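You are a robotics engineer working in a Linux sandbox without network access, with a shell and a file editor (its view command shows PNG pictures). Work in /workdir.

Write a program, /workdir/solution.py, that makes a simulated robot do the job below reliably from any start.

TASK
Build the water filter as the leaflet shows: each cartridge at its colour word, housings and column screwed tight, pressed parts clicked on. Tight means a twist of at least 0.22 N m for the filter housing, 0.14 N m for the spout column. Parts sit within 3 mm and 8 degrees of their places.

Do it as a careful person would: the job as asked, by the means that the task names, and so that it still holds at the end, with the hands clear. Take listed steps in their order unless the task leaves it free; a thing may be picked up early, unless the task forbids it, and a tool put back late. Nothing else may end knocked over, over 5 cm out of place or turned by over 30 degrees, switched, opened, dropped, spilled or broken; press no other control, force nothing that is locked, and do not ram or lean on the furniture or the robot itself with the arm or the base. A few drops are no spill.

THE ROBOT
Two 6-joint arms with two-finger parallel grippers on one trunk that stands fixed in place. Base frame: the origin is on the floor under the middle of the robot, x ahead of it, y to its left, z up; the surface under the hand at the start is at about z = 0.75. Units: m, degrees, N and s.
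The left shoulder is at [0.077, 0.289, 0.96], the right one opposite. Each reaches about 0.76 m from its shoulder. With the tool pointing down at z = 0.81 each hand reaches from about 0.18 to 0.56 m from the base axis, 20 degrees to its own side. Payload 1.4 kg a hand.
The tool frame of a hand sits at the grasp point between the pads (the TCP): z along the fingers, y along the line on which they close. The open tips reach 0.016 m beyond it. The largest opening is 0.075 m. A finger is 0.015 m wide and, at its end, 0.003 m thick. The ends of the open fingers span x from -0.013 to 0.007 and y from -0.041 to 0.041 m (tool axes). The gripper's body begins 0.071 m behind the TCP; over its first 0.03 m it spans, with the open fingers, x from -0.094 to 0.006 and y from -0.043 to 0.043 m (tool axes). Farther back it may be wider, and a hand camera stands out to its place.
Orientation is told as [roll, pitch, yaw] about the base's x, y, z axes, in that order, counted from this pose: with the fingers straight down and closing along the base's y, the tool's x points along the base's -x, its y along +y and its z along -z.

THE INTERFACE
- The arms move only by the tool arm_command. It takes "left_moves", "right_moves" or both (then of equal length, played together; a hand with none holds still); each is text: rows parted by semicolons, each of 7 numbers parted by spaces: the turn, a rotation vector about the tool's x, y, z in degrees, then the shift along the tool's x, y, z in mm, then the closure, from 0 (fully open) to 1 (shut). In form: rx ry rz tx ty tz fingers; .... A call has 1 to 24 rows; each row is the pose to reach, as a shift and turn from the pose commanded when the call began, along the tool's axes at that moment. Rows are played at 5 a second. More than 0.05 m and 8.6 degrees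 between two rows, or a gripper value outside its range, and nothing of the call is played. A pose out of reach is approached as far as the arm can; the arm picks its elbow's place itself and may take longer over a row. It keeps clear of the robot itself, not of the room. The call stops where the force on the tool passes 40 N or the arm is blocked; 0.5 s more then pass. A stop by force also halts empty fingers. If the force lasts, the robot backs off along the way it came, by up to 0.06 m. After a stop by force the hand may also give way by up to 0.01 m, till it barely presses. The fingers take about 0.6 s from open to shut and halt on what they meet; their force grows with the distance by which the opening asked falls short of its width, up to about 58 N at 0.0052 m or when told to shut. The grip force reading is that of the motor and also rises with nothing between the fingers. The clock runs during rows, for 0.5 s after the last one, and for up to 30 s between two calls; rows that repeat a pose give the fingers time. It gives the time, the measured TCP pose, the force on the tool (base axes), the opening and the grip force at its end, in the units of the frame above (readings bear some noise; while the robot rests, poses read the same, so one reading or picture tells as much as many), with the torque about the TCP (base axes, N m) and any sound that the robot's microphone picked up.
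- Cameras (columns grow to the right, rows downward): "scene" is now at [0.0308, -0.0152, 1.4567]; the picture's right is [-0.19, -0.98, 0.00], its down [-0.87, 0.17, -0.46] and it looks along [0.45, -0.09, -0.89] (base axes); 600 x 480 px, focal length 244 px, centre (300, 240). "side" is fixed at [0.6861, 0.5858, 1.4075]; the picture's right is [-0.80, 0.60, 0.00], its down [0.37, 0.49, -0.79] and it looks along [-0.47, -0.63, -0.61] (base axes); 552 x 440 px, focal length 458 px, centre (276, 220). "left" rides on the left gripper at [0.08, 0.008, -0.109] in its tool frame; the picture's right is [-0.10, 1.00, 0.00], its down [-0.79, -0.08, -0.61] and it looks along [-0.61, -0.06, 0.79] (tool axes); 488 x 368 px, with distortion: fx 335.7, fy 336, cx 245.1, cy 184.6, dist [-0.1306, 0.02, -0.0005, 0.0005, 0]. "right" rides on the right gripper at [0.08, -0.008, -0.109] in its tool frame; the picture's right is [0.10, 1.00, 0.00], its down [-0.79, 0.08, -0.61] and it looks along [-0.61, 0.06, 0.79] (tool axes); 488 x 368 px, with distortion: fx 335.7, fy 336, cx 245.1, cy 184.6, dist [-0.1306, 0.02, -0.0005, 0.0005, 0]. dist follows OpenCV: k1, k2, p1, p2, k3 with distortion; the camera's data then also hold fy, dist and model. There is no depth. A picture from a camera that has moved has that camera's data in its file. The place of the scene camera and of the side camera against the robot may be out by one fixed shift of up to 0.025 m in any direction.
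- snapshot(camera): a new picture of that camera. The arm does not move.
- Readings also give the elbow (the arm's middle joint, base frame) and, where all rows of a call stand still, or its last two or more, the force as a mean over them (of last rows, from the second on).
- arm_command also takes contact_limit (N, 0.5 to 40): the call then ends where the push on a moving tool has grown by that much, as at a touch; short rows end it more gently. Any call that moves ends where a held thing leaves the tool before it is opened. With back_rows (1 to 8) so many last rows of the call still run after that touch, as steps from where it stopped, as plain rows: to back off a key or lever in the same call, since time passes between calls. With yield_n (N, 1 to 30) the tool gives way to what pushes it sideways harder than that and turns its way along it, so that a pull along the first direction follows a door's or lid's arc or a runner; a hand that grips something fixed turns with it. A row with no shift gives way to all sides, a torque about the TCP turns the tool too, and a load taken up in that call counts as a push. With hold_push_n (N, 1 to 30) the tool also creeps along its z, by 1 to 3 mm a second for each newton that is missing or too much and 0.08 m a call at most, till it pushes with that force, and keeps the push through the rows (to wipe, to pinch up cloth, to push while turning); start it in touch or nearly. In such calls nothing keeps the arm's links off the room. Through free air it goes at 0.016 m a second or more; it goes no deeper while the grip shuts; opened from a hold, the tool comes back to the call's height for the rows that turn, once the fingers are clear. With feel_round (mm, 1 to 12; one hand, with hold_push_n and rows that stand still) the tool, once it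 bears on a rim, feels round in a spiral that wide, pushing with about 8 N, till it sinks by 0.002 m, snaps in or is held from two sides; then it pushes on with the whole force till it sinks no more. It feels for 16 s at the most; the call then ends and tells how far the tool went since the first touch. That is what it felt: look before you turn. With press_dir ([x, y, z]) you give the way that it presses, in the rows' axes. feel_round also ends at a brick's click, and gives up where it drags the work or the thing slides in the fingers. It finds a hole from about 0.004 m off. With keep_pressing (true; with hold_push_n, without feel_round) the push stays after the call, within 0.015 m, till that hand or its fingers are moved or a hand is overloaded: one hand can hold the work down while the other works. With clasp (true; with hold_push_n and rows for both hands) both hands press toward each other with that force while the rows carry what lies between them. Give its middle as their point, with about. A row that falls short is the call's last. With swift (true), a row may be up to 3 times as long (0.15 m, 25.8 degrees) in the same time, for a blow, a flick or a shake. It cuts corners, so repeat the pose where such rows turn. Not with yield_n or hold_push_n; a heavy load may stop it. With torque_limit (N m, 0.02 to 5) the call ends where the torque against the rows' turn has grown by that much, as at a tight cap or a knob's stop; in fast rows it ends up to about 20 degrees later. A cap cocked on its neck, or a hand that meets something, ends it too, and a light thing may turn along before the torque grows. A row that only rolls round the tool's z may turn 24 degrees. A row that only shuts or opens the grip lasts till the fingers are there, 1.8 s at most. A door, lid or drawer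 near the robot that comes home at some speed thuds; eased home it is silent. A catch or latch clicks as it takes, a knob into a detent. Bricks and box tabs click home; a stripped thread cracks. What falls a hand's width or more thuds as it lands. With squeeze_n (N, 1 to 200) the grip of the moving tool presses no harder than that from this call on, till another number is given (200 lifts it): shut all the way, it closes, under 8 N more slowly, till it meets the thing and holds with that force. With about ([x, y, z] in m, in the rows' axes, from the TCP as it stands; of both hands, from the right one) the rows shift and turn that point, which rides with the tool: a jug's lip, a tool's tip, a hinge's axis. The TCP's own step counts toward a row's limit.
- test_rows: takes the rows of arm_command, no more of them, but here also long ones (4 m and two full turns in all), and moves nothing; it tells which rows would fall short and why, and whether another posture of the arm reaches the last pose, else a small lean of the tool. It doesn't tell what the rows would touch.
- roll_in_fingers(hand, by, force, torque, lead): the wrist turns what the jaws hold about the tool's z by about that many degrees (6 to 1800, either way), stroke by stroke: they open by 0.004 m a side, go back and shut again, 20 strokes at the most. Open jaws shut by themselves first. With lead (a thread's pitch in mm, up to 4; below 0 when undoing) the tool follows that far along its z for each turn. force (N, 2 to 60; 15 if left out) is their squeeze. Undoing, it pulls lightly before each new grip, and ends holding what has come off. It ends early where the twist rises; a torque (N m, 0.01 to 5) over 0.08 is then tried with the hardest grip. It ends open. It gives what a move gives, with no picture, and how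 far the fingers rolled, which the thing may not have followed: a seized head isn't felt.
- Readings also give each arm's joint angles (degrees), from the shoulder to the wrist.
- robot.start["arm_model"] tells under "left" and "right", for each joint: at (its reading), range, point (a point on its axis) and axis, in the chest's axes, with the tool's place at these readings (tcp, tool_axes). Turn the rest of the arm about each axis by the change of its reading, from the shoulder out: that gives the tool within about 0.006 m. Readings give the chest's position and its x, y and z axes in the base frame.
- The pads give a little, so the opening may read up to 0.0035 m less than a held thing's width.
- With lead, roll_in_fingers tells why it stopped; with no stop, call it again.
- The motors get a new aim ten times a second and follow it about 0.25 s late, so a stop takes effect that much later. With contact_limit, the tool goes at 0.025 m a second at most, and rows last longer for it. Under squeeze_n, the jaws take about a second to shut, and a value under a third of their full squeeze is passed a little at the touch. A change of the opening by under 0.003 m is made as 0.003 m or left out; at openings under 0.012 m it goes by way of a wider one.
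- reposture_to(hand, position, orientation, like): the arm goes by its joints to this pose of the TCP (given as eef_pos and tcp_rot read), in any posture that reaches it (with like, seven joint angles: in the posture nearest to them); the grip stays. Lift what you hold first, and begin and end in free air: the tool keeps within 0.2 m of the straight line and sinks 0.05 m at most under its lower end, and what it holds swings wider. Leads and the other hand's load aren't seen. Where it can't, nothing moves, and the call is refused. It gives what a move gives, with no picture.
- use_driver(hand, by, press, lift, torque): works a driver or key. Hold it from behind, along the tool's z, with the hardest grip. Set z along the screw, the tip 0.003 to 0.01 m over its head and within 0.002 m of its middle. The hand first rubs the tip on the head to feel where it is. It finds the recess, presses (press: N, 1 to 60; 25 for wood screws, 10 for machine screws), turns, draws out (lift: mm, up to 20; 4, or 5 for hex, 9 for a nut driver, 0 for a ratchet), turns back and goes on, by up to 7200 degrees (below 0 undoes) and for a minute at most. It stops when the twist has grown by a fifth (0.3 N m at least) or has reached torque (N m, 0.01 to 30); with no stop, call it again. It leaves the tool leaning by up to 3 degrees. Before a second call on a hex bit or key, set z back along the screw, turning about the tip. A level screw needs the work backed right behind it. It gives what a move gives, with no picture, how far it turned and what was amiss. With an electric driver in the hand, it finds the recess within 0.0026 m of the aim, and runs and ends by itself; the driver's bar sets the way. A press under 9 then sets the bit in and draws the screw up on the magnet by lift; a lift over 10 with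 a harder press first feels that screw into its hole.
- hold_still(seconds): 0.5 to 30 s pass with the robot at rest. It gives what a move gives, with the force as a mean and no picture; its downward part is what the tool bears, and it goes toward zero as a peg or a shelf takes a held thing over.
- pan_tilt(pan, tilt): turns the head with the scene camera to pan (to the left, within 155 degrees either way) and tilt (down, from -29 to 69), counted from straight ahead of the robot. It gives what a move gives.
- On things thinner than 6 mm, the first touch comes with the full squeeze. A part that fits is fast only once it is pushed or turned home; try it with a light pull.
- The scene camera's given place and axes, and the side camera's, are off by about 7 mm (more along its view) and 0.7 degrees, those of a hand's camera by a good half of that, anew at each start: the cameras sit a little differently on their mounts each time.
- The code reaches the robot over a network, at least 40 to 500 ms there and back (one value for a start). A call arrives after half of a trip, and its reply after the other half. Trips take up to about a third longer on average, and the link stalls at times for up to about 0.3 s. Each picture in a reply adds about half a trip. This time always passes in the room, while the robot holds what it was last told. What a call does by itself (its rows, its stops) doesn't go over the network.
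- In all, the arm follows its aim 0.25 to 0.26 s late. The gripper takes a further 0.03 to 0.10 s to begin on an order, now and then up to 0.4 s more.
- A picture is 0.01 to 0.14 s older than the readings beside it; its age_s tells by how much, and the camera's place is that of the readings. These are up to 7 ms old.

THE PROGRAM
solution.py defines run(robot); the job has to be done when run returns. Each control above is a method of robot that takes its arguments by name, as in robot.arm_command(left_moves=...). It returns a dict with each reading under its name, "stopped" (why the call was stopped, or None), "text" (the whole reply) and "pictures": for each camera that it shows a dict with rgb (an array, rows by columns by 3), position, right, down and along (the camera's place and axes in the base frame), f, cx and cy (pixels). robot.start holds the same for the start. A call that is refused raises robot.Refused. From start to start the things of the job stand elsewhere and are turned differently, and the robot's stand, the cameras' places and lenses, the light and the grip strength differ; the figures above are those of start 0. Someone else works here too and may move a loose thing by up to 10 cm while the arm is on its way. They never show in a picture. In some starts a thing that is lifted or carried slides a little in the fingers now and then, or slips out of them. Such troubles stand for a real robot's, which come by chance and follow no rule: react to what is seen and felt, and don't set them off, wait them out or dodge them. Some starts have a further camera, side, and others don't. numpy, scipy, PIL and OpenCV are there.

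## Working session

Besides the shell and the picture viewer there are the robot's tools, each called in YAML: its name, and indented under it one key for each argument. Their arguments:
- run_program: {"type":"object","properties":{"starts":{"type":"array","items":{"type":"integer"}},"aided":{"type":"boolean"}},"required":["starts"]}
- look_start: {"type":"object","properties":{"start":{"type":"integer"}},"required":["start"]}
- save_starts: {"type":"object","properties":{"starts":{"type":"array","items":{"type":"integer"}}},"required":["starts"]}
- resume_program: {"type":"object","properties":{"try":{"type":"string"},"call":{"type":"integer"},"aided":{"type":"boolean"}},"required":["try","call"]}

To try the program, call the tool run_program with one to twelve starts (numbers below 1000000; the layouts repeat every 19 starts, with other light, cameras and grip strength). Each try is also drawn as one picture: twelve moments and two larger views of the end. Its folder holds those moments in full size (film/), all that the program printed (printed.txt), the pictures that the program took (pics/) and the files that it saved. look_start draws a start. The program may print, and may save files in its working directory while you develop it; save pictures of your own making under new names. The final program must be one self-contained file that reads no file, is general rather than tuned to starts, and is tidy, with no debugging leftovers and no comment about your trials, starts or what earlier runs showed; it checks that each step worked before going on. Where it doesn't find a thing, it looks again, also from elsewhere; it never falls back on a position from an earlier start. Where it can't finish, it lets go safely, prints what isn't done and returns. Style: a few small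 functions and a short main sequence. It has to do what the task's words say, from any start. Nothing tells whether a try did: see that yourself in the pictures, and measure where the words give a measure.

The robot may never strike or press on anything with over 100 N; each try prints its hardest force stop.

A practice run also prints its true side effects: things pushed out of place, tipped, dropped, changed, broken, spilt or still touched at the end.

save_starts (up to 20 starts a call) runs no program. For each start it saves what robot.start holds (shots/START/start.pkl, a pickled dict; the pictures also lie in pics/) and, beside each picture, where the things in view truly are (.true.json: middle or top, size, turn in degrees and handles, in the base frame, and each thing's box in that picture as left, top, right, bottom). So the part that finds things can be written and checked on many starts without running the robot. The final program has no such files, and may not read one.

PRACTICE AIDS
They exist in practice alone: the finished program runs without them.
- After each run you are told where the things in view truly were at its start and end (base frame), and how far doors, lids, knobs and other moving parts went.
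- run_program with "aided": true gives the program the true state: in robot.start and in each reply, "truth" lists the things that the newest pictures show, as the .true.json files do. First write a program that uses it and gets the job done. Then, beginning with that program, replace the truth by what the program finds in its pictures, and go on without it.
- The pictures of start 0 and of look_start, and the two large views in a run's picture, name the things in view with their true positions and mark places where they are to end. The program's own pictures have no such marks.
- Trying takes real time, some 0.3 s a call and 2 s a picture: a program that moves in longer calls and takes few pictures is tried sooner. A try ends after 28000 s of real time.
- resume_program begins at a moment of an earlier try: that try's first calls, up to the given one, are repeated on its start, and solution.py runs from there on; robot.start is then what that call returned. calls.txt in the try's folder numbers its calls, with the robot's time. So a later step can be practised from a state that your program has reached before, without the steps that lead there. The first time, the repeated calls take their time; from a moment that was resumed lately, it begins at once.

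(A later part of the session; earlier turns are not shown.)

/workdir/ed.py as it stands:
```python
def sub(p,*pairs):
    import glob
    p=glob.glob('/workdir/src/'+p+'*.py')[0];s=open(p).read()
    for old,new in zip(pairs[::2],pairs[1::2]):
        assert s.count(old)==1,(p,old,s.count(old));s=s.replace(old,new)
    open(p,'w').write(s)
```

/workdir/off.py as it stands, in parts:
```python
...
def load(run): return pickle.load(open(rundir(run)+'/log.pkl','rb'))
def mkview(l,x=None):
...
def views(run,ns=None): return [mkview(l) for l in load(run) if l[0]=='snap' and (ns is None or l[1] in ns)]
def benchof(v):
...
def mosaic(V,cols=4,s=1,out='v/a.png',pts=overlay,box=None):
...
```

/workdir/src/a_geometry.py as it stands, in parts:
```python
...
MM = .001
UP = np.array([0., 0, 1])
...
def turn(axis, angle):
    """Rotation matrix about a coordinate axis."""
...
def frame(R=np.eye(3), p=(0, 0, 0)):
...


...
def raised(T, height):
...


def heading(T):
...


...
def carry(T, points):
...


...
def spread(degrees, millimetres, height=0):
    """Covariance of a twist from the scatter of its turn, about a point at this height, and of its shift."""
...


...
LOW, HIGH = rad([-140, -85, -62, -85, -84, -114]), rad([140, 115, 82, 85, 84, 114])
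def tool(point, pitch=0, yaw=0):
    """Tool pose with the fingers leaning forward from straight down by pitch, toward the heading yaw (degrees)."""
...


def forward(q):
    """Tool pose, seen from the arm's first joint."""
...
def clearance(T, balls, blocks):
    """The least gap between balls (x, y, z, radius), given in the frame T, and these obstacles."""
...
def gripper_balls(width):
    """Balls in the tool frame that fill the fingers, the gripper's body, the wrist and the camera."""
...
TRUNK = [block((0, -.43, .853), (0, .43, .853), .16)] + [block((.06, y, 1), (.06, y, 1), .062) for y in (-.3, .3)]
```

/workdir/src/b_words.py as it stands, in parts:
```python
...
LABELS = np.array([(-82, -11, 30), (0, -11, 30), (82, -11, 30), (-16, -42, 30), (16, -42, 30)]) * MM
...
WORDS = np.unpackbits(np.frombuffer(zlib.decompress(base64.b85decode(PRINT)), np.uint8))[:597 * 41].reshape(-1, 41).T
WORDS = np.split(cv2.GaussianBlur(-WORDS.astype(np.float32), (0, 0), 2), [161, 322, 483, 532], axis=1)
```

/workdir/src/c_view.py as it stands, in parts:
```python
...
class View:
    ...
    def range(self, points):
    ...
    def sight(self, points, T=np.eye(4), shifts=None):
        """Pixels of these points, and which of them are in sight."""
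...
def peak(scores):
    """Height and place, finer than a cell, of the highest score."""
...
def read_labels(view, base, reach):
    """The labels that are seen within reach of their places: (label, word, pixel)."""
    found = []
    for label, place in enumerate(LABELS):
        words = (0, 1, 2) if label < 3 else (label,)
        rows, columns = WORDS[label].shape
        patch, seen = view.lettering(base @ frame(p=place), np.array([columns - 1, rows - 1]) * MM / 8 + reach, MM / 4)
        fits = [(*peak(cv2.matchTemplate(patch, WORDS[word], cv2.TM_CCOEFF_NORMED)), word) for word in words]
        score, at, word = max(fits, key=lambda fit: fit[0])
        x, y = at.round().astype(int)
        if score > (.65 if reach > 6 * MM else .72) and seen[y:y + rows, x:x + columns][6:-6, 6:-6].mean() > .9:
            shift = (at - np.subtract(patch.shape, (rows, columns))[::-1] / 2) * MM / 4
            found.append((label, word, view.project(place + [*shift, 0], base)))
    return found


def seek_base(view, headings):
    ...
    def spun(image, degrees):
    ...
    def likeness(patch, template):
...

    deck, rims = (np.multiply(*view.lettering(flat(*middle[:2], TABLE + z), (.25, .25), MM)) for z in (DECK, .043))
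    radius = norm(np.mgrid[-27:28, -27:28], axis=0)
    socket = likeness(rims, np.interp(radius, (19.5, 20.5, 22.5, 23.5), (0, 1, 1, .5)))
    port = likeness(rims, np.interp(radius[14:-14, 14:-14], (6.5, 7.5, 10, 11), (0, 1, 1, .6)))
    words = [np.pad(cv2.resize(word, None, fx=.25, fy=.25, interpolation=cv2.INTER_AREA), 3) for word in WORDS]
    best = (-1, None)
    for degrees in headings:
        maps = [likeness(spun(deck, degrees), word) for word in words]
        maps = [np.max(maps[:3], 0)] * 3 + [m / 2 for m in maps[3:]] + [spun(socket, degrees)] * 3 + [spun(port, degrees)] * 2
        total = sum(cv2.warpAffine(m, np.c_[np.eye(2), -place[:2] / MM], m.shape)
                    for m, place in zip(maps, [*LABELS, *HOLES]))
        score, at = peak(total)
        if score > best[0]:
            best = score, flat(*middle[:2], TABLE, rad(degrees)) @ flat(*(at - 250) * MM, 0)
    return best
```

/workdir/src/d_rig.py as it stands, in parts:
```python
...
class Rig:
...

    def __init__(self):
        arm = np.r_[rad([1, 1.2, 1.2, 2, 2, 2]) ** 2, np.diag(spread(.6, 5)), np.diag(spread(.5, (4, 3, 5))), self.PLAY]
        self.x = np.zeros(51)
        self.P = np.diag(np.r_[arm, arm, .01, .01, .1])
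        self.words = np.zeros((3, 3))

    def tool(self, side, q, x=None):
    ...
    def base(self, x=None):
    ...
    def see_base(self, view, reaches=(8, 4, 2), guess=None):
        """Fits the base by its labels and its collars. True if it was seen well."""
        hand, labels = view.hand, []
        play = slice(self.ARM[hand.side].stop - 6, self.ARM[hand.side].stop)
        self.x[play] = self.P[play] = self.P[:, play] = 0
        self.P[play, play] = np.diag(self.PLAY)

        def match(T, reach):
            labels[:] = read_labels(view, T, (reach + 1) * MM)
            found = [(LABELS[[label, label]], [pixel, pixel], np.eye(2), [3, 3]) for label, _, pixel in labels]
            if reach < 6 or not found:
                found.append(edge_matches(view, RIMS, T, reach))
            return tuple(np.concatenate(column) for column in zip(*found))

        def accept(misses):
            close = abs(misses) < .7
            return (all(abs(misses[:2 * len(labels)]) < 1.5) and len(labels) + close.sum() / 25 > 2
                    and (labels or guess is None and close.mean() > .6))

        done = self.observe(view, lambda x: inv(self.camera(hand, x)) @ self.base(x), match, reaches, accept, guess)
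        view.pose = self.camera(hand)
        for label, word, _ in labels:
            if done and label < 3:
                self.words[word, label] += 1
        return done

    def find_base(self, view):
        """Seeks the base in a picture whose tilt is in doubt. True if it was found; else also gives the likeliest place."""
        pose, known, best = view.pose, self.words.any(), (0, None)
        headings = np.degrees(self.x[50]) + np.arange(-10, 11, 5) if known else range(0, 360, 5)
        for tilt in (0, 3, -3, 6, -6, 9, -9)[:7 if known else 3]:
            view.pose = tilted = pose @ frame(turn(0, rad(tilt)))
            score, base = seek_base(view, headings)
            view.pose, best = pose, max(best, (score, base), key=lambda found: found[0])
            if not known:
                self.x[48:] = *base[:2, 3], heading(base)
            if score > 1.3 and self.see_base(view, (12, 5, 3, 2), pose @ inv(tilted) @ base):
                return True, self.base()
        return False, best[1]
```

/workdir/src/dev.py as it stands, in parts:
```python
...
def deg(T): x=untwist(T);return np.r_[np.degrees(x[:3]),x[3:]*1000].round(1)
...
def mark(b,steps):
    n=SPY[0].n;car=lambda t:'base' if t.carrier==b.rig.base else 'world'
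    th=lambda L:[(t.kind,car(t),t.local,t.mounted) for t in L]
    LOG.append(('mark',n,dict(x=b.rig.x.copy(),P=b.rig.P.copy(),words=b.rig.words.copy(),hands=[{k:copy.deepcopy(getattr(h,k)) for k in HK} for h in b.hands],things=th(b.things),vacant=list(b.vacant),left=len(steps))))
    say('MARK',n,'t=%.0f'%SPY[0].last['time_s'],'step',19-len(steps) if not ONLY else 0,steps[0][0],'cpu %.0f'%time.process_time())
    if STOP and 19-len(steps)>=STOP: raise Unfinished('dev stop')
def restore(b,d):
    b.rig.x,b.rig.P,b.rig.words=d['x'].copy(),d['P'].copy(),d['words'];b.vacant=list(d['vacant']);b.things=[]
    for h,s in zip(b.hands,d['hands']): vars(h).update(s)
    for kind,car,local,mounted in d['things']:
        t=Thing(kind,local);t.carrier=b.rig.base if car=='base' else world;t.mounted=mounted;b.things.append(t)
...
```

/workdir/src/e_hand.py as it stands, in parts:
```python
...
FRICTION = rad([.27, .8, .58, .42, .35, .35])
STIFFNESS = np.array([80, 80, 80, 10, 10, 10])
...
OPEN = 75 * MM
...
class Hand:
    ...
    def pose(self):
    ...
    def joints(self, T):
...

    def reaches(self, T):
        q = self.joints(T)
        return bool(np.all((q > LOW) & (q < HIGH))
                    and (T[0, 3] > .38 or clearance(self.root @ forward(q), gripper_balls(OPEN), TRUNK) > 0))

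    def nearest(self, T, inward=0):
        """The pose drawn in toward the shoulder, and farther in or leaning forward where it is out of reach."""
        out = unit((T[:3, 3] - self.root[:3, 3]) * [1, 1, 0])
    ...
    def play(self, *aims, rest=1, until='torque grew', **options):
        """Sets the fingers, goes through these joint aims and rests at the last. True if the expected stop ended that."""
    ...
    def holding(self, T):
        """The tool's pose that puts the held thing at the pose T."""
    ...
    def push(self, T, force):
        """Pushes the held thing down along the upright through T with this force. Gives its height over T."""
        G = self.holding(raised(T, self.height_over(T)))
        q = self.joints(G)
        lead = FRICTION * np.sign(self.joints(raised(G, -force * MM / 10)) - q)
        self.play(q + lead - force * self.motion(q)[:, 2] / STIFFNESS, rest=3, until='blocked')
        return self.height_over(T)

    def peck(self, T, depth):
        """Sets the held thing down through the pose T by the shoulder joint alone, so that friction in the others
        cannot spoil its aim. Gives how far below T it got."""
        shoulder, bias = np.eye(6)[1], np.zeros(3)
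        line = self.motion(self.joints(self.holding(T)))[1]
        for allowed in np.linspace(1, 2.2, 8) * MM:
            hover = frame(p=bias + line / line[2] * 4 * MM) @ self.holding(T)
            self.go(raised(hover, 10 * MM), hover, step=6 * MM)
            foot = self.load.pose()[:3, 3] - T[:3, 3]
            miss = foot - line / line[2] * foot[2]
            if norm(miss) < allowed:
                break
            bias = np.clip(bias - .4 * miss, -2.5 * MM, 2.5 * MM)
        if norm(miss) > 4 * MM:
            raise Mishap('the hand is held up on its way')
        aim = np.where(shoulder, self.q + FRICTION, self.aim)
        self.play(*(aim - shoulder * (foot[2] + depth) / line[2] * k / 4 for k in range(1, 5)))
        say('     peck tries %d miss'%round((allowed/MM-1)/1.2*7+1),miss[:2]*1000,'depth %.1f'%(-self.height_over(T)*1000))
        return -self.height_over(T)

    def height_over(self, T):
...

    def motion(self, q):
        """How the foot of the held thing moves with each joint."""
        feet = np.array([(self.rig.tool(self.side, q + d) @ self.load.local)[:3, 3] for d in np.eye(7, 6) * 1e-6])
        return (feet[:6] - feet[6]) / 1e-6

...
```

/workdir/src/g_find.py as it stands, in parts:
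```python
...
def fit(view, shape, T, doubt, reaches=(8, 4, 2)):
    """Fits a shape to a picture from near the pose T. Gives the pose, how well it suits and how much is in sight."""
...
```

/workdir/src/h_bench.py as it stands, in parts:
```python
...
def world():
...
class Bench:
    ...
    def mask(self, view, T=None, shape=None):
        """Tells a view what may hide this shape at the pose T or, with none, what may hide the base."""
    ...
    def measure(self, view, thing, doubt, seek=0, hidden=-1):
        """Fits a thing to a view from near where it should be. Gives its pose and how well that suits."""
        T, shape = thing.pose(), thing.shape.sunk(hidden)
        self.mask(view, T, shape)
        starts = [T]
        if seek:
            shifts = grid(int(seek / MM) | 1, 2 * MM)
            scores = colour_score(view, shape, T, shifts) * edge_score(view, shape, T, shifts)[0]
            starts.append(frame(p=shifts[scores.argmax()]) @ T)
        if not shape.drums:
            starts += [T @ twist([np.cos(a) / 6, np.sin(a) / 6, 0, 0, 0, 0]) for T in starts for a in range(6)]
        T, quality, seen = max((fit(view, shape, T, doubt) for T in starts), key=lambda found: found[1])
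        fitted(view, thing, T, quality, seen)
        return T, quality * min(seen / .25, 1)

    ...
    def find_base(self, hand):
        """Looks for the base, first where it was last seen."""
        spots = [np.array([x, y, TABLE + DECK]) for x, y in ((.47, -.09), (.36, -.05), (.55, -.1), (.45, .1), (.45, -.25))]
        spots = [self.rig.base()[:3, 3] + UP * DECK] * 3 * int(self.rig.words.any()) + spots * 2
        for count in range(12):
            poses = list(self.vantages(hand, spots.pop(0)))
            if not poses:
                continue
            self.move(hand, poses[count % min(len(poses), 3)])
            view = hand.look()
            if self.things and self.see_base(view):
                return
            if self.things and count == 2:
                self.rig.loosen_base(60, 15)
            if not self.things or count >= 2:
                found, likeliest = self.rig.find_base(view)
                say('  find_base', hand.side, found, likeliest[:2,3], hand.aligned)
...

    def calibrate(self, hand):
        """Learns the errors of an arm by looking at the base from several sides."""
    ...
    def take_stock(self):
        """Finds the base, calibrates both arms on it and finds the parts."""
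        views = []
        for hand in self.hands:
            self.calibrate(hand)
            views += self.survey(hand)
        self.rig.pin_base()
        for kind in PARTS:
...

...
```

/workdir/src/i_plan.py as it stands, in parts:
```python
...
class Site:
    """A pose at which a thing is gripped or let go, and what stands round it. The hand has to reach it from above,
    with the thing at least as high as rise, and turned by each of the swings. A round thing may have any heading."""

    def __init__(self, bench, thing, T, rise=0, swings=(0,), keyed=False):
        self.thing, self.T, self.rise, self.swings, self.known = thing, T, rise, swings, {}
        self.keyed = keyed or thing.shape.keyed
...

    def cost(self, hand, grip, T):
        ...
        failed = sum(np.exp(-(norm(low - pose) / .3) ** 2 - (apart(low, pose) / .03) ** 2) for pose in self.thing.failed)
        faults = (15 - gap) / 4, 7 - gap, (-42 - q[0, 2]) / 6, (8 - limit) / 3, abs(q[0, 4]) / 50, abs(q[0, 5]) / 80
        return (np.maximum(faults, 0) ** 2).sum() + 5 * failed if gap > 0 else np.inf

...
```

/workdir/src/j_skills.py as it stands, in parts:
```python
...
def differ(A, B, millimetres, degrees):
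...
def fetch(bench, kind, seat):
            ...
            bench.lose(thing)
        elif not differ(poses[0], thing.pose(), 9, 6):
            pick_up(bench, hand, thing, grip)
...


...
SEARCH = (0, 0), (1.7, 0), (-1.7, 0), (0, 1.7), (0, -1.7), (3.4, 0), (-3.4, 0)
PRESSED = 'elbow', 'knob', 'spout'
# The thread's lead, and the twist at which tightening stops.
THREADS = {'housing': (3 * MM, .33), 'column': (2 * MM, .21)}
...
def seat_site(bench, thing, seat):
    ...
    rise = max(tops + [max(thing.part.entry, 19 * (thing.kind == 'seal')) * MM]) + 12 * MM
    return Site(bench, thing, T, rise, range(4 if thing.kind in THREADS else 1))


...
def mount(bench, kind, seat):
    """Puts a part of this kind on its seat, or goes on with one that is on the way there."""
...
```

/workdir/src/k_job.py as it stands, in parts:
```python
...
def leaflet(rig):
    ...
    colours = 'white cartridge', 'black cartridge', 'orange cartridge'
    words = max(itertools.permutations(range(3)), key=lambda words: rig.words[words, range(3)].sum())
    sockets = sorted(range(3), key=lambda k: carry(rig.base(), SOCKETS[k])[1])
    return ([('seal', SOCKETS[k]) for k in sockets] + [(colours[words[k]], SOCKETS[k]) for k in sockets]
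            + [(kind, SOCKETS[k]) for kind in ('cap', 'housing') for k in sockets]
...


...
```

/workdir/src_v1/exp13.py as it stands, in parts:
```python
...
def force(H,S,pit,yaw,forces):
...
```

View /workdir/v/a.png

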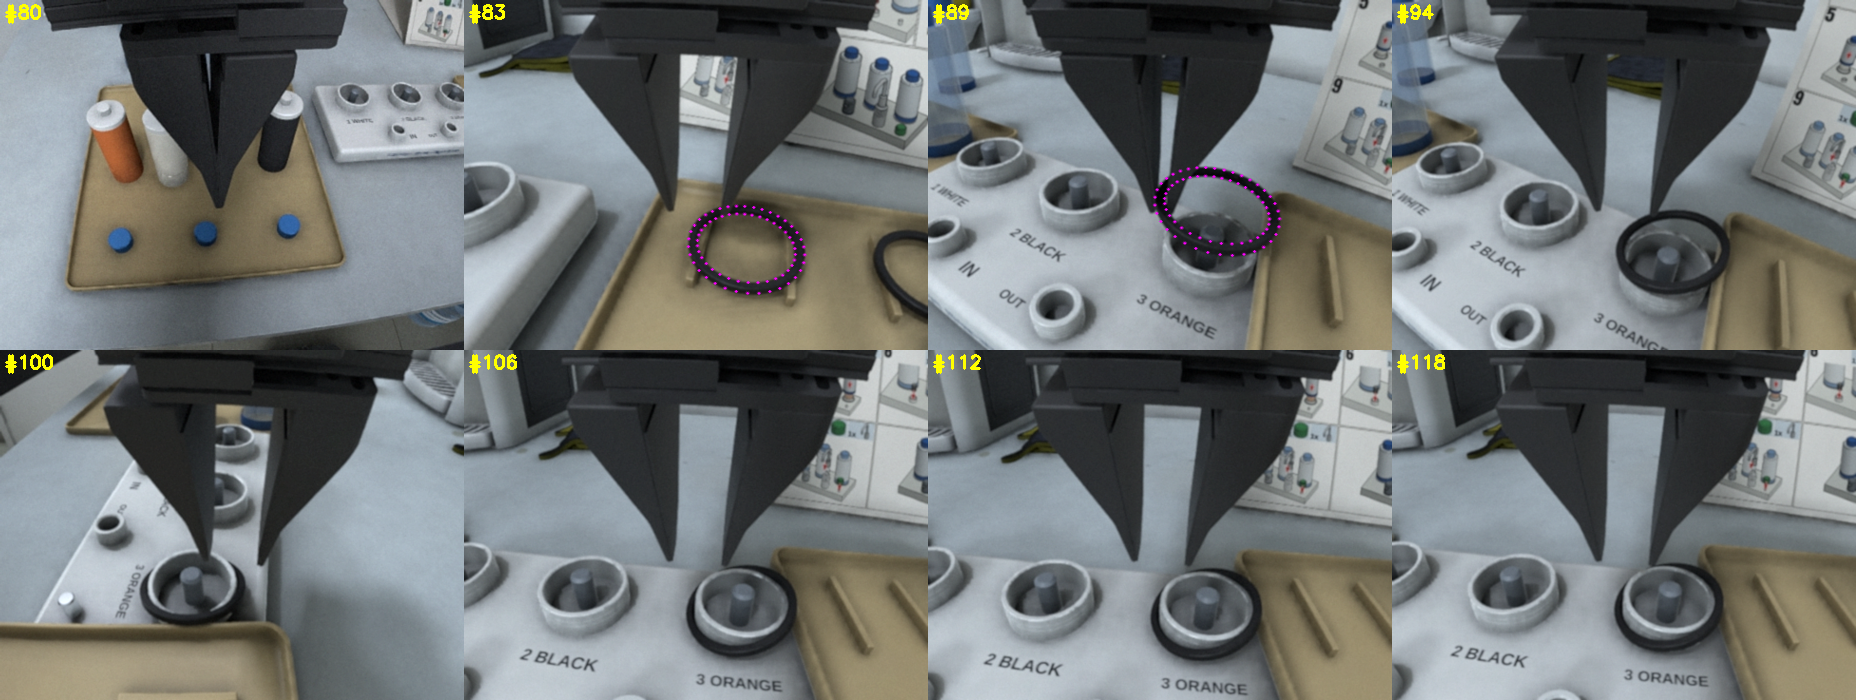

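View /workdir/v/b.png

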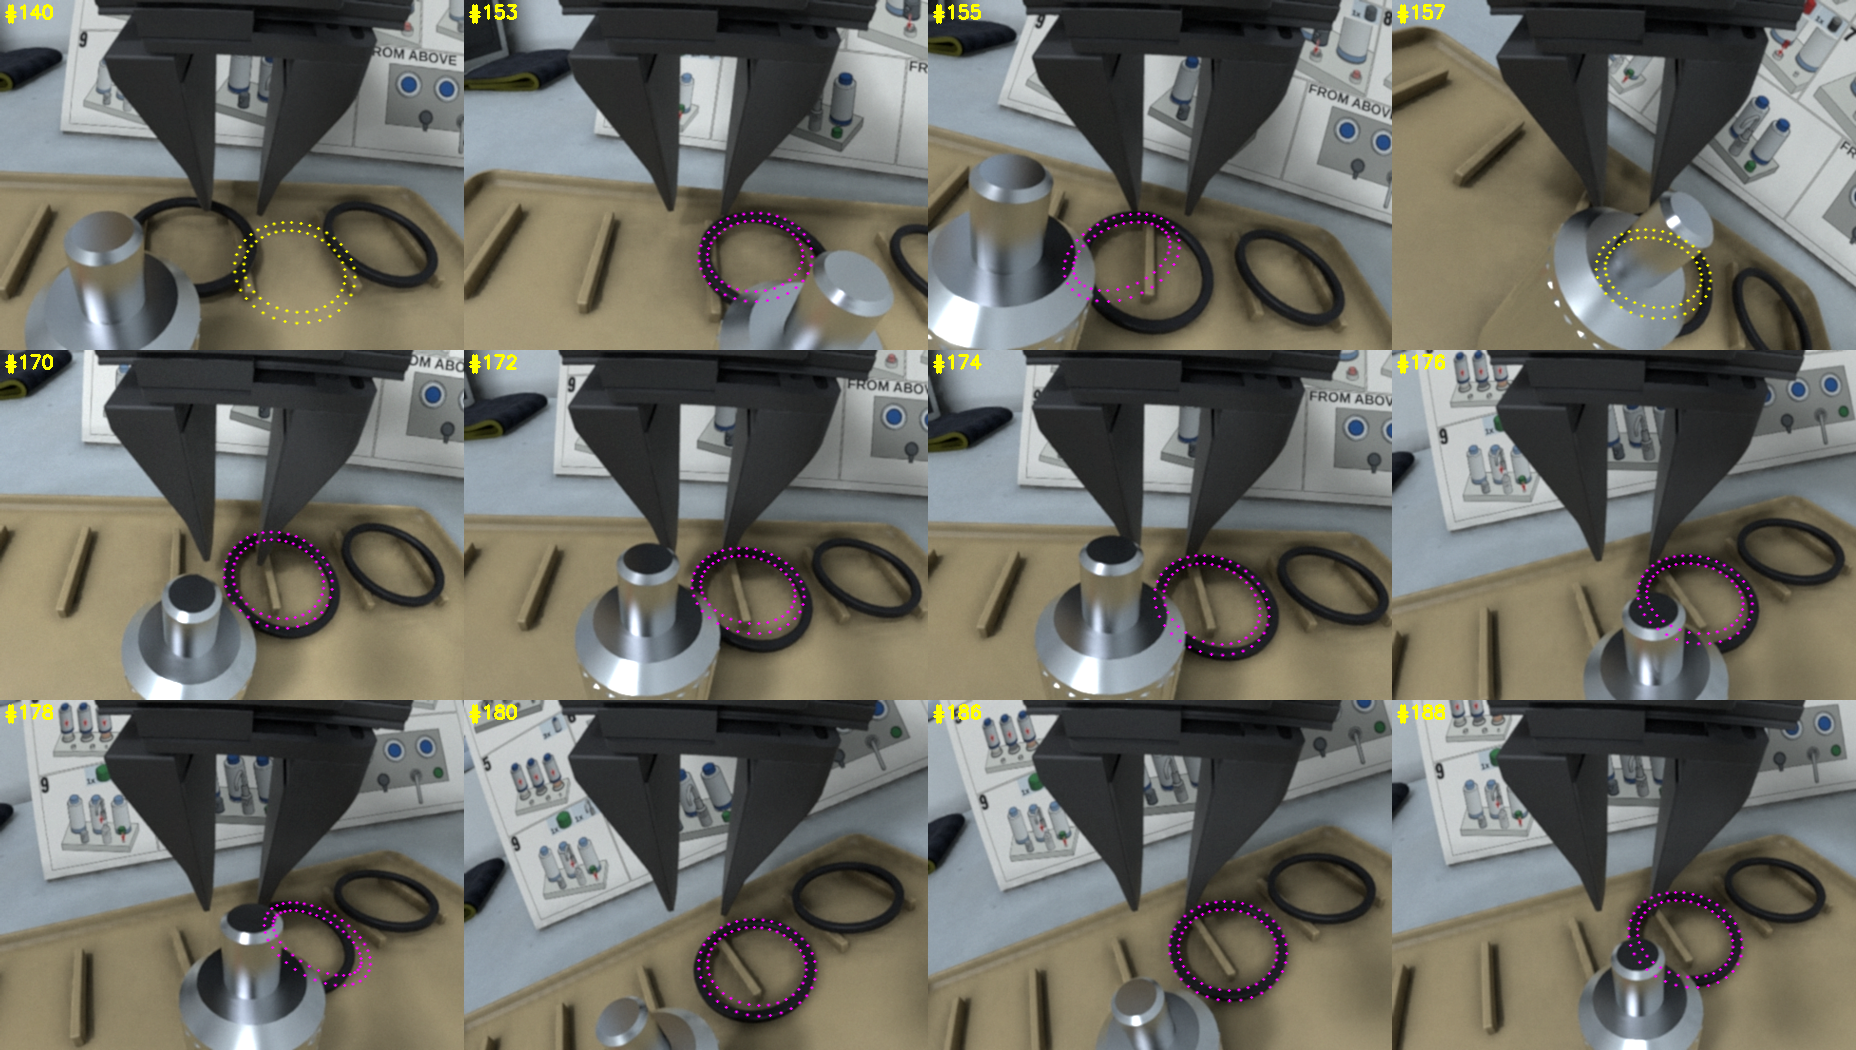

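```bash
cd /workdir && python3 - <<'E'
from off import *
V=views('023_start45')
for t in V[-1].truth: print({k:v for k,v in t.items() if k!='box'})
E
grep -n -A22 "plan column" runs/023_start45/dev.txt | cut -c1-150 | head -5; grep -n "static\|stroke" runs/023_start45/dev.txt | tail -22 | cut -c1-150; grep -n "fit housing held" runs/023_*/dev.txt | cut -c1-150 | head -12
```

```text
{'name': 'filter base', 'centre': [0.552, -0.147, 0.776], 'size': [0.25, 0.126, 0.051], 'yaw': -89.0, 'tilt': 0, 'foot_top_z': [0.75, 0.801]}
{'name': 'housing seal', 'centre': [0.576, -0.229, 0.782], 'size': [0.056, 0.056, 0.004], 'yaw': 40.0, 'tilt': 0, 'foot_top_z': [0.78, 0.784]}
{'name': 'sediment cartridge', 'centre': [0.492, 0.163, 0.808], 'size': [0.038, 0.038, 0.108], 'yaw': -95.0, 'tilt': 0, 'foot_top_z': [0.754, 0.862]}
{'name': 'cartridge cap', 'centre': [0.406, 0.262, 0.761], 'size': [0.024, 0.024, 0.014], 'yaw': -95.0, 'tilt': 0, 'foot_top_z': [0.754, 0.768]}
{'name': 'housing seal', 'centre': [0.605, -0.435, 0.763], 'size': [0.056, 0.056, 0.004], 'yaw': -90.0, 'tilt': 0, 'foot_top_z': [0.761, 0.765]}
{'name': 'carbon cartridge', 'centre': [0.484, 0.074, 0.808], 'size': [0.038, 0.038, 0.108], 'yaw': -95.0, 'tilt': 0, 'foot_top_z': [0.754, 0.862]}
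{'name': 'cartridge cap', 'centre': [0.398, 0.172, 0.761], 'size': [0.024, 0.024, 0.014], 'yaw': -95.0, 'tilt': 0, 'foot_top_z': [0.754, 0.768]}
{'name': 'housing seal', 'centre': [0.645, -0.523, 0.764], 'size': [0.056, 0.056, 0.004], 'yaw': 17.0, 'tilt': 2, 'foot_top_z': [0.76, 0.767]}
{'name': 'mineral cartridge', 'centre': [0.501, 0.253, 0.808], 'size': [0.038, 0.038, 0.108], 'yaw': -95.0, 'tilt': 0, 'foot_top_z': [0.754, 0.862]}
{'name': 'cartridge cap', 'centre': [0.389, 0.083, 0.761], 'size': [0.024, 0.024, 0.014], 'yaw': -95.0, 'tilt': 0, 'foot_top_z': [0.754, 0.768]}
{'name': 'inlet strainer', 'centre': [0.405, -0.335, 0.764], 'size': [0.013, 0.013, 0.02], 'yaw': -90.0, 'tilt': 0, 'foot_top_z': [0.754, 0.774]}
{'name': 'flow limiter', 'centre': [0.5, -0.335, 0.764], 'size': [0.013, 0.013, 0.02], 'yaw': -90.0, 'tilt': 0, 'foot_top_z': [0.754, 0.774]}
{'name': 'filter housing', 'centre': [0.712, 0.237, 0.816], 'size': [0.054, 0.054, 0.133], 'yaw': 32.0, 'tilt': 0, 'foot_top_z': [0.75, 0.883]}
{'name': 'filter housing', 'centre': [0.592, 0.222, 0.82], 'size': [0.054, 0.054, 0.133], 'yaw': -106.0, 'tilt': 0, 'foot_top_z': [0.754, 0.887]}
{'name': 'filter housing', 'centre': [0.576, -0.229, 0.851], 'size': [0.054, 0.054, 0.133], 'yaw': -102.0, 'tilt': 0, 'foot_top_z': [0.784, 0.917]}
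{'name': 'inlet elbow', 'centre': [0.413, -0.4, 0.772], 'size': [0.029, 0.043, 0.037], 'yaw': -90.0, 'tilt': 0, 'foot_top_z': [0.754, 0.791]}
129:  plan column [ 504. -413.  754.] 1.6 right direct p34 y-14 p34 y-1 level 34
130-    #310 fit column  q 0.56 seen 0.82 [-0.1 -0.  -0. ] [ 0.3 -1.5 -0.6] z 753.1
131-    #313 fit column  q 0.48 seen 1.00 [-0.1  0.1 -0. ] [ 1.7  0.3 -2.1] z 751.6
132-   at grasp [ 0.2 -0.1  0.2  0.1 -1.2 -2.6]
133-   width 28.8 of 30.0
121:      static 2 0.5 [-0.11, -0.04, 0.24] [1.4, -0.9, 0.1] 
122:      static 3 1.4 [0.03, -0.01, 0.3] [1.6, -0.7, 0.4] 
123:      static 4 1.8 [-0.09, -0.03, 0.37] [3.3, -0.6, -0.4] 
124:      static 6 3.4 [-0.05, 0.03, 0.44] [3.3, 0.3, -0.2] 
125:      static 8 4.7 [0.02, -0.04, 0.59] [0.7, -1.1, 0.7] 
139:  strokes right p27 y54 130 level 42
142:    stroke False 0..130 turned 175 False [0.0, 0.03, 0.0] [-0.6  0.5 -1.3] 
143:    stroke False 0..130 turned 304 False [-0.01, 0.11, 0.03] [-0.1  0.5 -0.2] 
144:    stroke False 0..130 turned 434 False [0.01, 0.0, 0.08] [-0.   1.2 -0.1] 
145:    stroke False 0..130 turned 564 False [0.06, -0.04, 0.0] [-0.8  0.2  0.8] 
146:    stroke False 0..129 turned 693 False [-0.05, 0.08, 0.0] [0.  0.8 0.3] 
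147:    stroke False 0..130 turned 823 False [0.02, -0.17, 0.06] [ 0.   0.7 -1. ] 
148:    stroke False 0..130 turned 953 False [0.09, -0.19, 0.06] [ 0.3  1.3 -1.4] 
149:    stroke False 0..128 turned 1081 True [0.06, -0.02, -0.14] [1.1 0.8 1.1] 
150:    stroke True 50..51 turned 1082 True [0.07, 0.0, -0.08] [-2.5  3.5 -4.1] 
151:      static 0 0.1 [0.04, -0.02, -0.07] [0.0, 0.4, -2.1] 
152:      static 1 0.2 [0.03, -0.08, 0.14] [-0.2, -1.3, -3.7] 
153:      static 2 0.6 [-0.05, 0.0, 0.16] [0.2, -0.3, -3.5] 
154:      static 3 1.4 [0.02, 0.05, 0.18] [-0.4, 0.2, -3.0] 
155:      static 4 2.3 [0.05, 0.14, 0.16] [2.0, -0.7, -5.8] 
156:      static 6 4.1 [0.01, 0.11, 0.21] [1.7, 0.1, -6.1] 
157:      static 8 5.8 [0.02, -0.12, 0.2] [-2.8, -2.3, -0.4] 
runs/023_start38/dev.txt:61:    #117 fit housing held q 0.41 seen 0.62 [ 0.7 -0.4  0. ] [-0.5  1.4 -0.9] z 804.1
runs/023_start45/dev.txt:55:    #111 fit housing held q 0.27 seen 0.13 [ 0.8  0.1 -0. ] [-0.7  1.1  0.1] z 805.4
runs/023_start45/dev.txt:56:    #111 fit housing held q 0.33 seen 0.27 [0.2 3.4 0. ] [ 4.6  4.9 -0. ] z 805.3
runs/023_start45/dev.txt:58:    #113 fit housing held q 0.30 seen 0.27 [ 0.1 -0.   0. ] [ 0.  0. -0.] z 802.6
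runs/023_start45/dev.txt:75:    #175 fit housing held q 0.28 seen 0.28 [ 1.   1.1 -0. ] [-1.  -0.3 -0.6] z 803.3
runs/023_start45/dev.txt:78:    #179 fit housing held q 0.32 seen 0.30 [ 0.1  0.8 -0. ] [-0.7 -0.1 -0.2] z 807.7
runs/023_start45/dev.txt:95:    #237 fit housing held q 0.23 seen 0.28 [0.8 0.2 0. ] [-0.7  0.7  0. ] z 799.0
runs/023_start45/dev.txt:102:    #253 fit housing held q 0.42 seen 0.53 [0.2 0.3 0.1] [-0.6  1.1 -0.6] z 804.7
```

```bash
cd /workdir && grep -n "out of reach" runs/02[23]_*/dev.txt | cut -c1-260 | head -30; python3 - <<'E'
import pickle
L=pickle.load(open('/workdir/runs/023_start38/log.pkl','rb'))
k=0
for l in L:
    if l[0]=='call' and any('out of reach' in a for a in l[4]):
        k+=1
        if k<4: print(l[1],[(a,b) for a,b in l[4].items() if 'out of reach' in a])
E
```

```text
runs/022_start4/dev.txt:318:   #648 1460s   {'right hand out of reach, approached as far as the arm can': "row 15 (row 15: the arm would meet the robot's body; short by 0.009 m and 0.0 degrees)"}
runs/023_start38/dev.txt:4:   #8 32s   {'right hand out of reach, approached as far as the arm can': "row 4 (row 4: the arm would meet the robot's body; short by 0.012 m and 2.0 degrees)"}
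runs/023_start38/dev.txt:128:   #252 606s   {'right hand out of reach, approached as far as the arm can': "row 1 (row 1: the arm would meet the robot's body; short by 0.025 m and 5.0 degrees)"}
runs/023_start38/dev.txt:130:   #253 607s   {'right hand out of reach, approached as far as the arm can': "row 1 (row 1: the arm would meet the robot's body; short by 0.04 m and 7.0 degrees)"}
runs/023_start38/dev.txt:132:   #254 608s   {'right hand out of reach, approached as far as the arm can': "row 1 (row 1: the arm would meet the robot's body; short by 0.035 m and 7.0 degrees)"}
runs/023_start38/dev.txt:134:   #255 609s   {'right hand out of reach, approached as far as the arm can': "row 1 (row 1: the arm would meet the robot's body; short by 0.032 m and 6.0 degrees)"}
runs/023_start38/dev.txt:136:   #256 610s   {'right hand out of reach, approached as far as the arm can': "row 1 (row 1: the arm would meet the robot's body; short by 0.037 m and 7.0 degrees)"}
runs/023_start38/dev.txt:138:   #257 611s   {'right hand out of reach, approached as far as the arm can': "row 1 (row 1: the arm would meet the robot's body; short by 0.034 m and 7.0 degrees)"}
runs/023_start38/dev.txt:169:   #328 741s   {'right hand out of reach, approached as far as the arm can': "row 1 (row 1: the arm would meet the robot's body; short by 0.016 m and 3.0 degrees)"}
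runs/023_start38/dev.txt:171:   #329 742s   {'right hand out of reach, approached as far as the arm can': "row 1 (row 1: the arm would meet the robot's body; short by 0.032 m and 7.0 degrees)"}
runs/023_start38/dev.txt:173:   #330 743s   {'right hand out of reach, approached as far as the arm can': "row 1 (row 1: the arm would meet the robot's body; short by 0.029 m and 6.0 degrees)"}
runs/023_start38/dev.txt:175:   #331 744s   {'right hand out of reach, approached as far as the arm can': "row 1 (row 1: the arm would meet the robot's body; short by 0.034 m and 7.0 degrees)"}
runs/023_start38/dev.txt:177:   #332 745s   {'right hand out of reach, approached as far as the arm can': "row 1 (row 1: the arm would meet the robot's body; short by 0.033 m and 7.0 degrees)"}
8 [('right hand out of reach, approached as far as the arm can', "row 4 (row 4: the arm would meet the robot's body; short by 0.012 m and 2.0 degrees)")]
252 [('right hand out of reach, approached as far as the arm can', "row 1 (row 1: the arm would meet the robot's body; short by 0.025 m and 5.0 degrees)")]
253 [('right hand out of reach, approached as far as the arm can', "row 1 (row 1: the arm would meet the robot's body; short by 0.04 m and 7.0 degrees)")]
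```

```bash
cd /workdir && cp -r src src_v2 && python3 - <<'E'
from ed import sub
sub('c_','''    """The labels that are seen within reach of their places: (label, word, pixel)."""
    found = []
    for label, place in enumerate(LABELS):
        words = (0, 1, 2) if label < 3 else (label,)
        rows, columns = WORDS[label].shape
''','''    """The place and the pixel of each word that is read within reach of its place on the base."""
    found = []
    for place, word in zip(LABELS, WORDS):
        rows, columns = word.shape
''','''        fits = [(*peak(cv2.matchTemplate(patch, WORDS[word], cv2.TM_CCOEFF_NORMED)), word) for word in words]
        score, at, word = max(fits, key=lambda fit: fit[0])
''','''        score, at = peak(cv2.matchTemplate(patch, word, cv2.TM_CCOEFF_NORMED))
''','found.append((label, word, view.project','found.append((place, view.project',
'''        maps = [likeness(spun(deck, degrees), word) for word in words]
        maps = [np.max(maps[:3], 0)] * 3 + [m / 2 for m in maps[3:]] + [spun(socket, degrees)] * 3 + [spun(port, degrees)] * 2
''','''        maps = [likeness(spun(deck, degrees), word) * share for word, share in zip(words, (1, 1, 1, .5, .5))]
        maps += [spun(socket, degrees)] * 3 + [spun(port, degrees)] * 2
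''')
sub('d_','''    def __init__(self):
        arm =''','''    def __init__(self):
        self.forget()

    def forget(self):
        arm =''','        self.words = np.zeros((3, 3))\n','        self.found = False\n',
"[(LABELS[[label, label]], [pixel, pixel], np.eye(2), [3, 3]) for label, _, pixel in labels]","[([place, place], [pixel, pixel], np.eye(2), [3, 3]) for place, pixel in labels]",
'''        for label, word, _ in labels:
            if done and label < 3:
                self.words[word, label] += 1
''','''        self.found |= done
''','view.pose, self.words.any(), (0, None)','view.pose, self.found, (0, None)')
sub('h_','3 * int(self.rig.words.any())','3 * self.found_base()'.replace('self.found_base()','self.rig.found'),
'''        views = []
        for hand in self.hands:
            self.calibrate(hand)''','''        views = []
        self.rig.forget()
        for hand in self.hands:
            hand.aligned, hand.opening = False, OPEN
            self.calibrate(hand)''',
'''        return T, quality * min(seen / .25, 1)''','''        return T, quality * min(seen / (.25 if seek else .1), 1)''')
sub('k_','''    words = max(itertools.permutations(range(3)), key=lambda words: rig.words[words, range(3)].sum())
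''','','colours[words[k]]','colours[k]')
sub('dev','words=b.rig.words.copy(),','','b.rig.x,b.rig.P,b.rig.words=d[\'x\'].copy(),d[\'P\'].copy(),d[\'words\']','b.rig.x,b.rig.P,b.rig.found=d[\'x\'].copy(),d[\'P\'].copy(),True')
sub('e_','''    def reaches(self, T):
        q = self.joints(T)
        return bool(np.all((q > LOW) & (q < HIGH))
                    and (T[0, 3] > .38 or clearance(self.root @ forward(q), gripper_balls(OPEN), TRUNK) > 0))
''','''    def reaches(self, T):
        return self.allows(self.joints(T))

    def allows(self, q):
        T = self.root @ forward(q)
        return bool(np.all((q > LOW) & (q < HIGH)) and (T[0, 3] > .38 or clearance(T, gripper_balls(OPEN), TRUNK) > 0))
''','''        q = self.joints(G)
        lead = FRICTION * np.sign(self.joints(raised(G, -force * MM / 10)) - q)
        self.play(q + lead - force * self.motion(q)[:, 2] / STIFFNESS, rest=3, until='blocked')
        return self.height_over(T)
''','''        self.play(self.pressing(G, self.load.local, force), rest=3, until='blocked')
        return self.height_over(T)

    def pressing(self, G, local, force):
        """The joint aim with which the tool at the pose G pushes a thing, held at the pose local, down with this force."""
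        q = self.joints(G)
        lead = FRICTION * np.sign(self.joints(raised(G, -force * MM / 10)) - q)
        return q + lead - force * self.motion(q, local)[:, 2] / STIFFNESS
''','self.motion(self.joints(self.holding(T)))[1]','self.motion(self.joints(self.holding(T)), self.load.local)[1]',
'''    def motion(self, q):
        """How the foot of the held thing moves with each joint."""
        feet = np.array([(self.rig.tool(self.side, q + d) @ self.load.local)[:3, 3] for d in np.eye(7, 6) * 1e-6])''','''    def motion(self, q, local):
        """How the foot of a thing, held at the pose local, moves with each joint."""
        feet = np.array([(self.rig.tool(self.side, q + d) @ local)[:3, 3] for d in np.eye(7, 6) * 1e-6])''')
sub('i_','''    with the thing at least as high as rise, and turned by each of the swings. A round thing may have any heading."""

    def __init__(self, bench, thing, T, rise=0, swings=(0,), keyed=False):
        self.thing, self.T, self.rise, self.swings, self.known = thing, T, rise, swings, {}''','''    with the thing at least as high as rise, turned by each of the swings and pushing with this force. A round thing
    may have any heading."""

    def __init__(self, bench, thing, T, rise=0, swings=(0,), force=0, keyed=False):
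        self.thing, self.T, self.rise, self.swings, self.force, self.known = thing, T, rise, swings, force, {}''',
'''        faults = (15 - gap) / 4, 7 - gap, (-42 - q[0, 2]) / 6, (8 - limit) / 3, abs(q[0, 4]) / 50, abs(q[0, 5]) / 80
''','''        sight = np.linspace([*carry(high, hand.mount[:3, 3]), 0], [*T[:3, 3] + UP * self.thing.shape.height / 2, 8 * MM], 6)
        hidden = min(-clearance(world(), sight, self.beside) / (8 * MM), 1.5)
        weak = 5 * (self.force > 0 and not hand.allows(hand.pressing(low, inv(grip.frame), self.force)))
        faults = (15 - gap) / 4, 7 - gap, (-42 - q[0, 2]) / 6, (8 - limit) / 3, abs(q[0, 4]) / 50, abs(q[0, 5]) / 80, hidden, weak
''')
sub('j_',"PRESSED = 'elbow', 'knob', 'spout'","PRESSED = {'elbow': 21, 'knob': 26, 'spout': 18}",
"range(4 if thing.kind in THREADS else 1))","range(4 if thing.kind in THREADS else 1), PRESSED.get(thing.kind, 0))",
"elif not differ(poses[0], thing.pose(), 9, 6):","elif not differ(poses[0], thing.pose(), 9, 12):")
E
sed -n 1,40p p3.py
```

```text
from off import *
NAME={'filter housing':'housing','mineral cartridge':'orange cartridge','carbon cartridge':'black cartridge','sediment cartridge':'white cartridge','cartridge cap':'cap','flow limiter':'limiter','housing seal':'seal','inlet elbow':'elbow'}
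class Fake:
    def __init__(s,st): s.start=st
def layout(s):
    T={}
    for f in glob.glob(f'shots/{s}/pics/*.true.json'):
        for t in json.load(open(f))['things']: T[(t['name'],tuple(t['centre']))]=t
    b=Bench(Fake(pickle.load(open(f'shots/{s}/start.pkl','rb'))));b.rig.words=np.eye(3)
    for t in T.values():
        if t['name']=='filter base': b.rig.x[48:]=*t['centre'][:2],rad(t['yaw'])
        elif t['name'] in NAME: b.things.append(Thing(NAME[t['name']],flat(*t['centre'][:2],.759 if 'seal' in t['name'] else .754,np.pi)))
    el=[t for t in b.things if t.kind=='elbow'][0];el.local[0,3]+=.007;p=el.local[:3,3]
    for k,d in(('strainer',(-.015,.065)),('knob',(-.011,-.069)),('column',(.1225,-.017)),('spout',(.098,-.141))): b.things.append(Thing(k,flat(p[0]+d[0],p[1]+d[1],.754,np.pi)))
    return b
if __name__=='__main__':
  for s in map(int,sys.argv[1:]):
    b=layout(s);t0=time.time();out=[]
    for kind,place in leaflet(b.rig):
        seat=flat(*place+UP*PARTS[kind].seat*MM,-np.pi/2);txt=kind[:3]
        for _ in range(3):
            things=[t for t in b.things if t.kind==kind and not t.mounted];target=seat_site(b,things[0],seat)
            thing=min(things,key=lambda thing:min(plan(b,grips(kind),Site(b,thing,thing.pose()),target).cost,20)+30*apart(thing.pose(),target.T))
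            total,(_,hand,grip,poses),direct=plan_transfer(b,thing,target)
            if total==np.inf: txt+=' !!!INF';break
            txt+=' %s%s l%d %s c%.0f'%('' if direct else 'RELAY ',hand.side[0],round(grip.level*1000),about(poses[1]@grip.frame).replace(' ',''),total)
            if kind not in('seal','spout') and not b.on_base(thing.pose()[:3,3]): b.vacant.append(thing.pose()[:3,3])
            thing.put(poses[1])
            if direct: break
        thing.put(b.rig.base()@seat);thing.mounted=True
        if kind in THREADS:
            try: h,g,T,span=plan_strokes(b,thing);txt+=' [%s l%d %s %d]'%(h.side[0],round(g.level*1000),about(T@g.frame).replace(' ',''),span)
            except Mishap: txt+=' [!!!]'
        if kind=='seal':
            c=[plan(b,PINCHES,Site(b,thing,thing.pose()@flat(0,0,0,a),.035,keyed=True)) for a in rad([0,45,90,135])];w=max(c,key=lambda p:p.cost);txt+=' (%.0f %s)'%(w.cost,w.grip and about(w.poses[0]@w.grip.frame)[:3])
        out.append(txt)
    print('S%d %.0fs'%(s,time.time()-t0),'; '.join(out))
```

```bash
cd /workdir && grep -A28 "plan spout" runs/023_start38/dev.txt | cut -c1-150 | head -32;  grep -A22 "plan spout" runs/023_start45/dev.txt | cut -c1-150;  grep -A22 "plan spout" runs/022_start4/dev.txt | cut -c1-150|head -24
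```

```text
  plan spout [ 330. -485.  754.] 0.5 right direct p20 y0 p20 y1 level 46
    #455 fit spout  q 0.37 seen 0.92 [0.1 0.  0.4] [ 0.9  2.2 -0.9] z 752.8
    #458 fit spout  q 0.40 seen 0.97 [-0.  -0.   0.7] [-1.4  1.   1.8] z 755.5
   at grasp [ 0.4  0.   0.4 -0.2 -0.7  2.7]
   width 7.6 of 8.4
    #463 fit spout held q 0.42 seen 0.68 [-0.8 -1.5 -0. ] [-1.2  0.6 -0.7] z 861.3
    base True [ 0.1 -1.2  0.5]
    #463 fit column  q 0.46 seen 0.48 [0.2 0.  0. ] [-0.2 -0.1  0.1] z 780.1
     peck tries 1 miss [-0.7 -0.5] depth 10.5
    push 3 -1.6  [0.3, 0.6, 5.9] [0.01, 0.05, -0.01]
    push 8 -2.7  [-0.6, -0.3, 12.5] [-0.02, 0.01, -0.03]
    push 13 -2.9  [-0.3, 0.3, 18.0] [-0.01, 0.04, 0.03]
    push 18 -3.9  [-0.5, -0.1, 22.1] [0.0, 0.03, 0.0]
    push 22 -7.5  [1.2, 0.2, 25.7] [0.02, 0.06, 0.01]
    push 26 -8.1  [-0.3, -0.4, 31.7] [0.03, 0.05, -0.02]
    push 30 -8.4  [-0.4, 0.2, 35.9] [0.01, 0.05, -0.03]
    eased [ 0.   0.  -0.1  0.4  0.5 -1.9]
  MISHAP the spout did not click
    #479 fit spout held q 0.46 seen 0.67 [-0.3 -2.  -0.2] [-1.4  0.4 -0.3] z 864.1
    base True [-0.2  0.8  0.8]
    #479 fit column  q 0.43 seen 0.58 [ 0.1  0.  -0. ] [-0.3  0.1 -0.1] z 779.9
     peck tries 3 miss [ 0.8 -0.8] depth 0.5
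     peck tries 2 miss [-0.2  0.7] depth 0.5
     peck tries 1 miss [0.4 0.5] depth 0.7
     peck tries 2 miss [-0.8  0.8] depth 0.6
     peck tries 1 miss [0.3 0. ] depth 0.6
     peck tries 1 miss [0.7 0.5] depth 0.5
     peck tries 3 miss [ 0.5 -0.4] depth 9.5
    push 3 -2.0  [2.4, 0.0, 4.7] [0.02, 0.1, 0.03]
--
  plan spout [ 312. -322.  752.] 1.3 right direct p0 y0 p0 y1 level 46
    #525 fit spout  q 0.27 seen 0.90 [0.  0.1 1.5] [-8.8 16.4  0.2] z 753.9
  plan spout [ 507. -536.  754.] 0.2 right direct p20 y0 p20 y1 level 46
    #420 fit spout  q 0.43 seen 0.84 [ 0.1  0.  -0.7] [ 2.7 -4.2 -0.9] z 752.8
    #423 fit spout  q 0.44 seen 0.97 [0.1 0.1 0.9] [-1.7  0.7  0.2] z 753.9
   at grasp [-0.4  0.8  0.3  3.4  2.   4.6]
   width 7.7 of 8.4
    #428 fit spout held q 0.55 seen 0.65 [-0.4  3.6 -0.5] [2.8 0.5 0.7] z 866.7
    base True [0.2 0.3 0.4]
    #428 fit column  q 0.43 seen 0.60 [ 0.   0.1 -0. ] [-1.9 -0.1 -0. ] z 780.0
     peck tries 1 miss [-0.6  0.3] depth 0.5
     peck tries 1 miss [-1.  -0.1] depth 5.4
    push 3 -0.8  [1.3, -0.1, 2.8] [0.01, -0.04, 0.03]
    push 8 -2.2  [2.5, 0.6, 11.5] [-0.05, 0.01, 0.02]
   #436 813s   {'heard': 'snap'}
    push 13 -4.3 snap [2.9, 0.1, 15.1] [-0.02, 0.16, 0.0]
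    eased [ 0.   0.2 -0.3 -1.2  0.5 -1.5]
    base True [-0.   0.1 -0.1]
    #441 fit spout  q 0.43 seen 0.90 [-0.3 -1.  -0.6] [-0.5  0.  -1.3] z 838.7
END 443 t=824 cpu 53
```

```bash
cd /workdir && cat > t10.py <<'E'
from off import *
for run in ('023_start38','023_start45','022_start4','023_start42','020_start19','020_start20','020_start26','020_start30','020_start33','020_start36'):
    try: V=views(run)
    except Exception as e: print(run,e);continue
    sp=[[T for k,T,m in v.things if k=='spout'] for v in V]
    sp=[s[0] for s in sp if s]
    if not sp: print(run,'none');continue
    T0=sp[0];L=[l for l in load(run) if l[0]=='snap'];first=next(l for l in L if l[3].get('things'));x=first[3]['x']
    out=[]
    for l in L:
        if l[1]>=first[1]: break
        v=mkview(l,x);b=benchof(mkview(first));b.rig=v.rig
        th=[t for t in b.things if t.kind=='spout'][0]
        e=carry(inv(T0),v.pose[:3,3])
        if norm(e)>.33 or v.sight(np.array([[0,0,.01],[0,0,.08],[.06,0,.07]]),T0)[1].mean()<1: continue
        b.mask(v,T0,th.shape)
        R=[fit(v,th.shape,T0@frame(turn(1,rad(a))),spread((3,3,5),(4,4,2))) for a in (0,2,4)]
        T,q,s=max(R,key=lambda r:r[1])
        out.append('az%.0f q%.2f %s'%(np.degrees(np.arctan2(e[1],e[0])),q,deg(inv(T0)@T)[:2]))
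    print(run,out)
E
python3 t10.py
```

```text
023_start38 []
023_start45 []
022_start4 []
023_start42 []
020_start19 none
020_start20 none
020_start26 none
020_start30 none
020_start33 none
020_start36 none
```

```bash
cd /workdir && sed -i 's/if norm(e)>.33 or v.sight(np.array(\[\[0,0,.01\],\[0,0,.08\],\[.06,0,.07\]\]),T0)\[1\].mean()<1: continue/if norm(e)>.42 or v.sight(np.array([[0,0,.01],[0,0,.08],[.06,0,.07]]),T0)[1].mean()<.6: continue/' t10.py && python3 t10.py; python3 - <<'E'
from off import *
V=views('023_start38',{455,458,463,479})+views('023_start45',{420,423,428,441})
mosaic(V,4,1,'v/a.png')
E
```

```text
023_start38 ['az-88 q0.54 [1.8 3.4]', 'az7 q0.30 [0.5 2.9]']
023_start45 []
022_start4 []
023_start42 ['az-92 q0.55 [1.1 4. ]', 'az-67 q0.54 [0.7 3.3]', 'az14 q0.48 [-0.7  1.5]']
020_start19 none
020_start20 none
020_start26 none
020_start30 none
020_start33 none
020_start36 none
```

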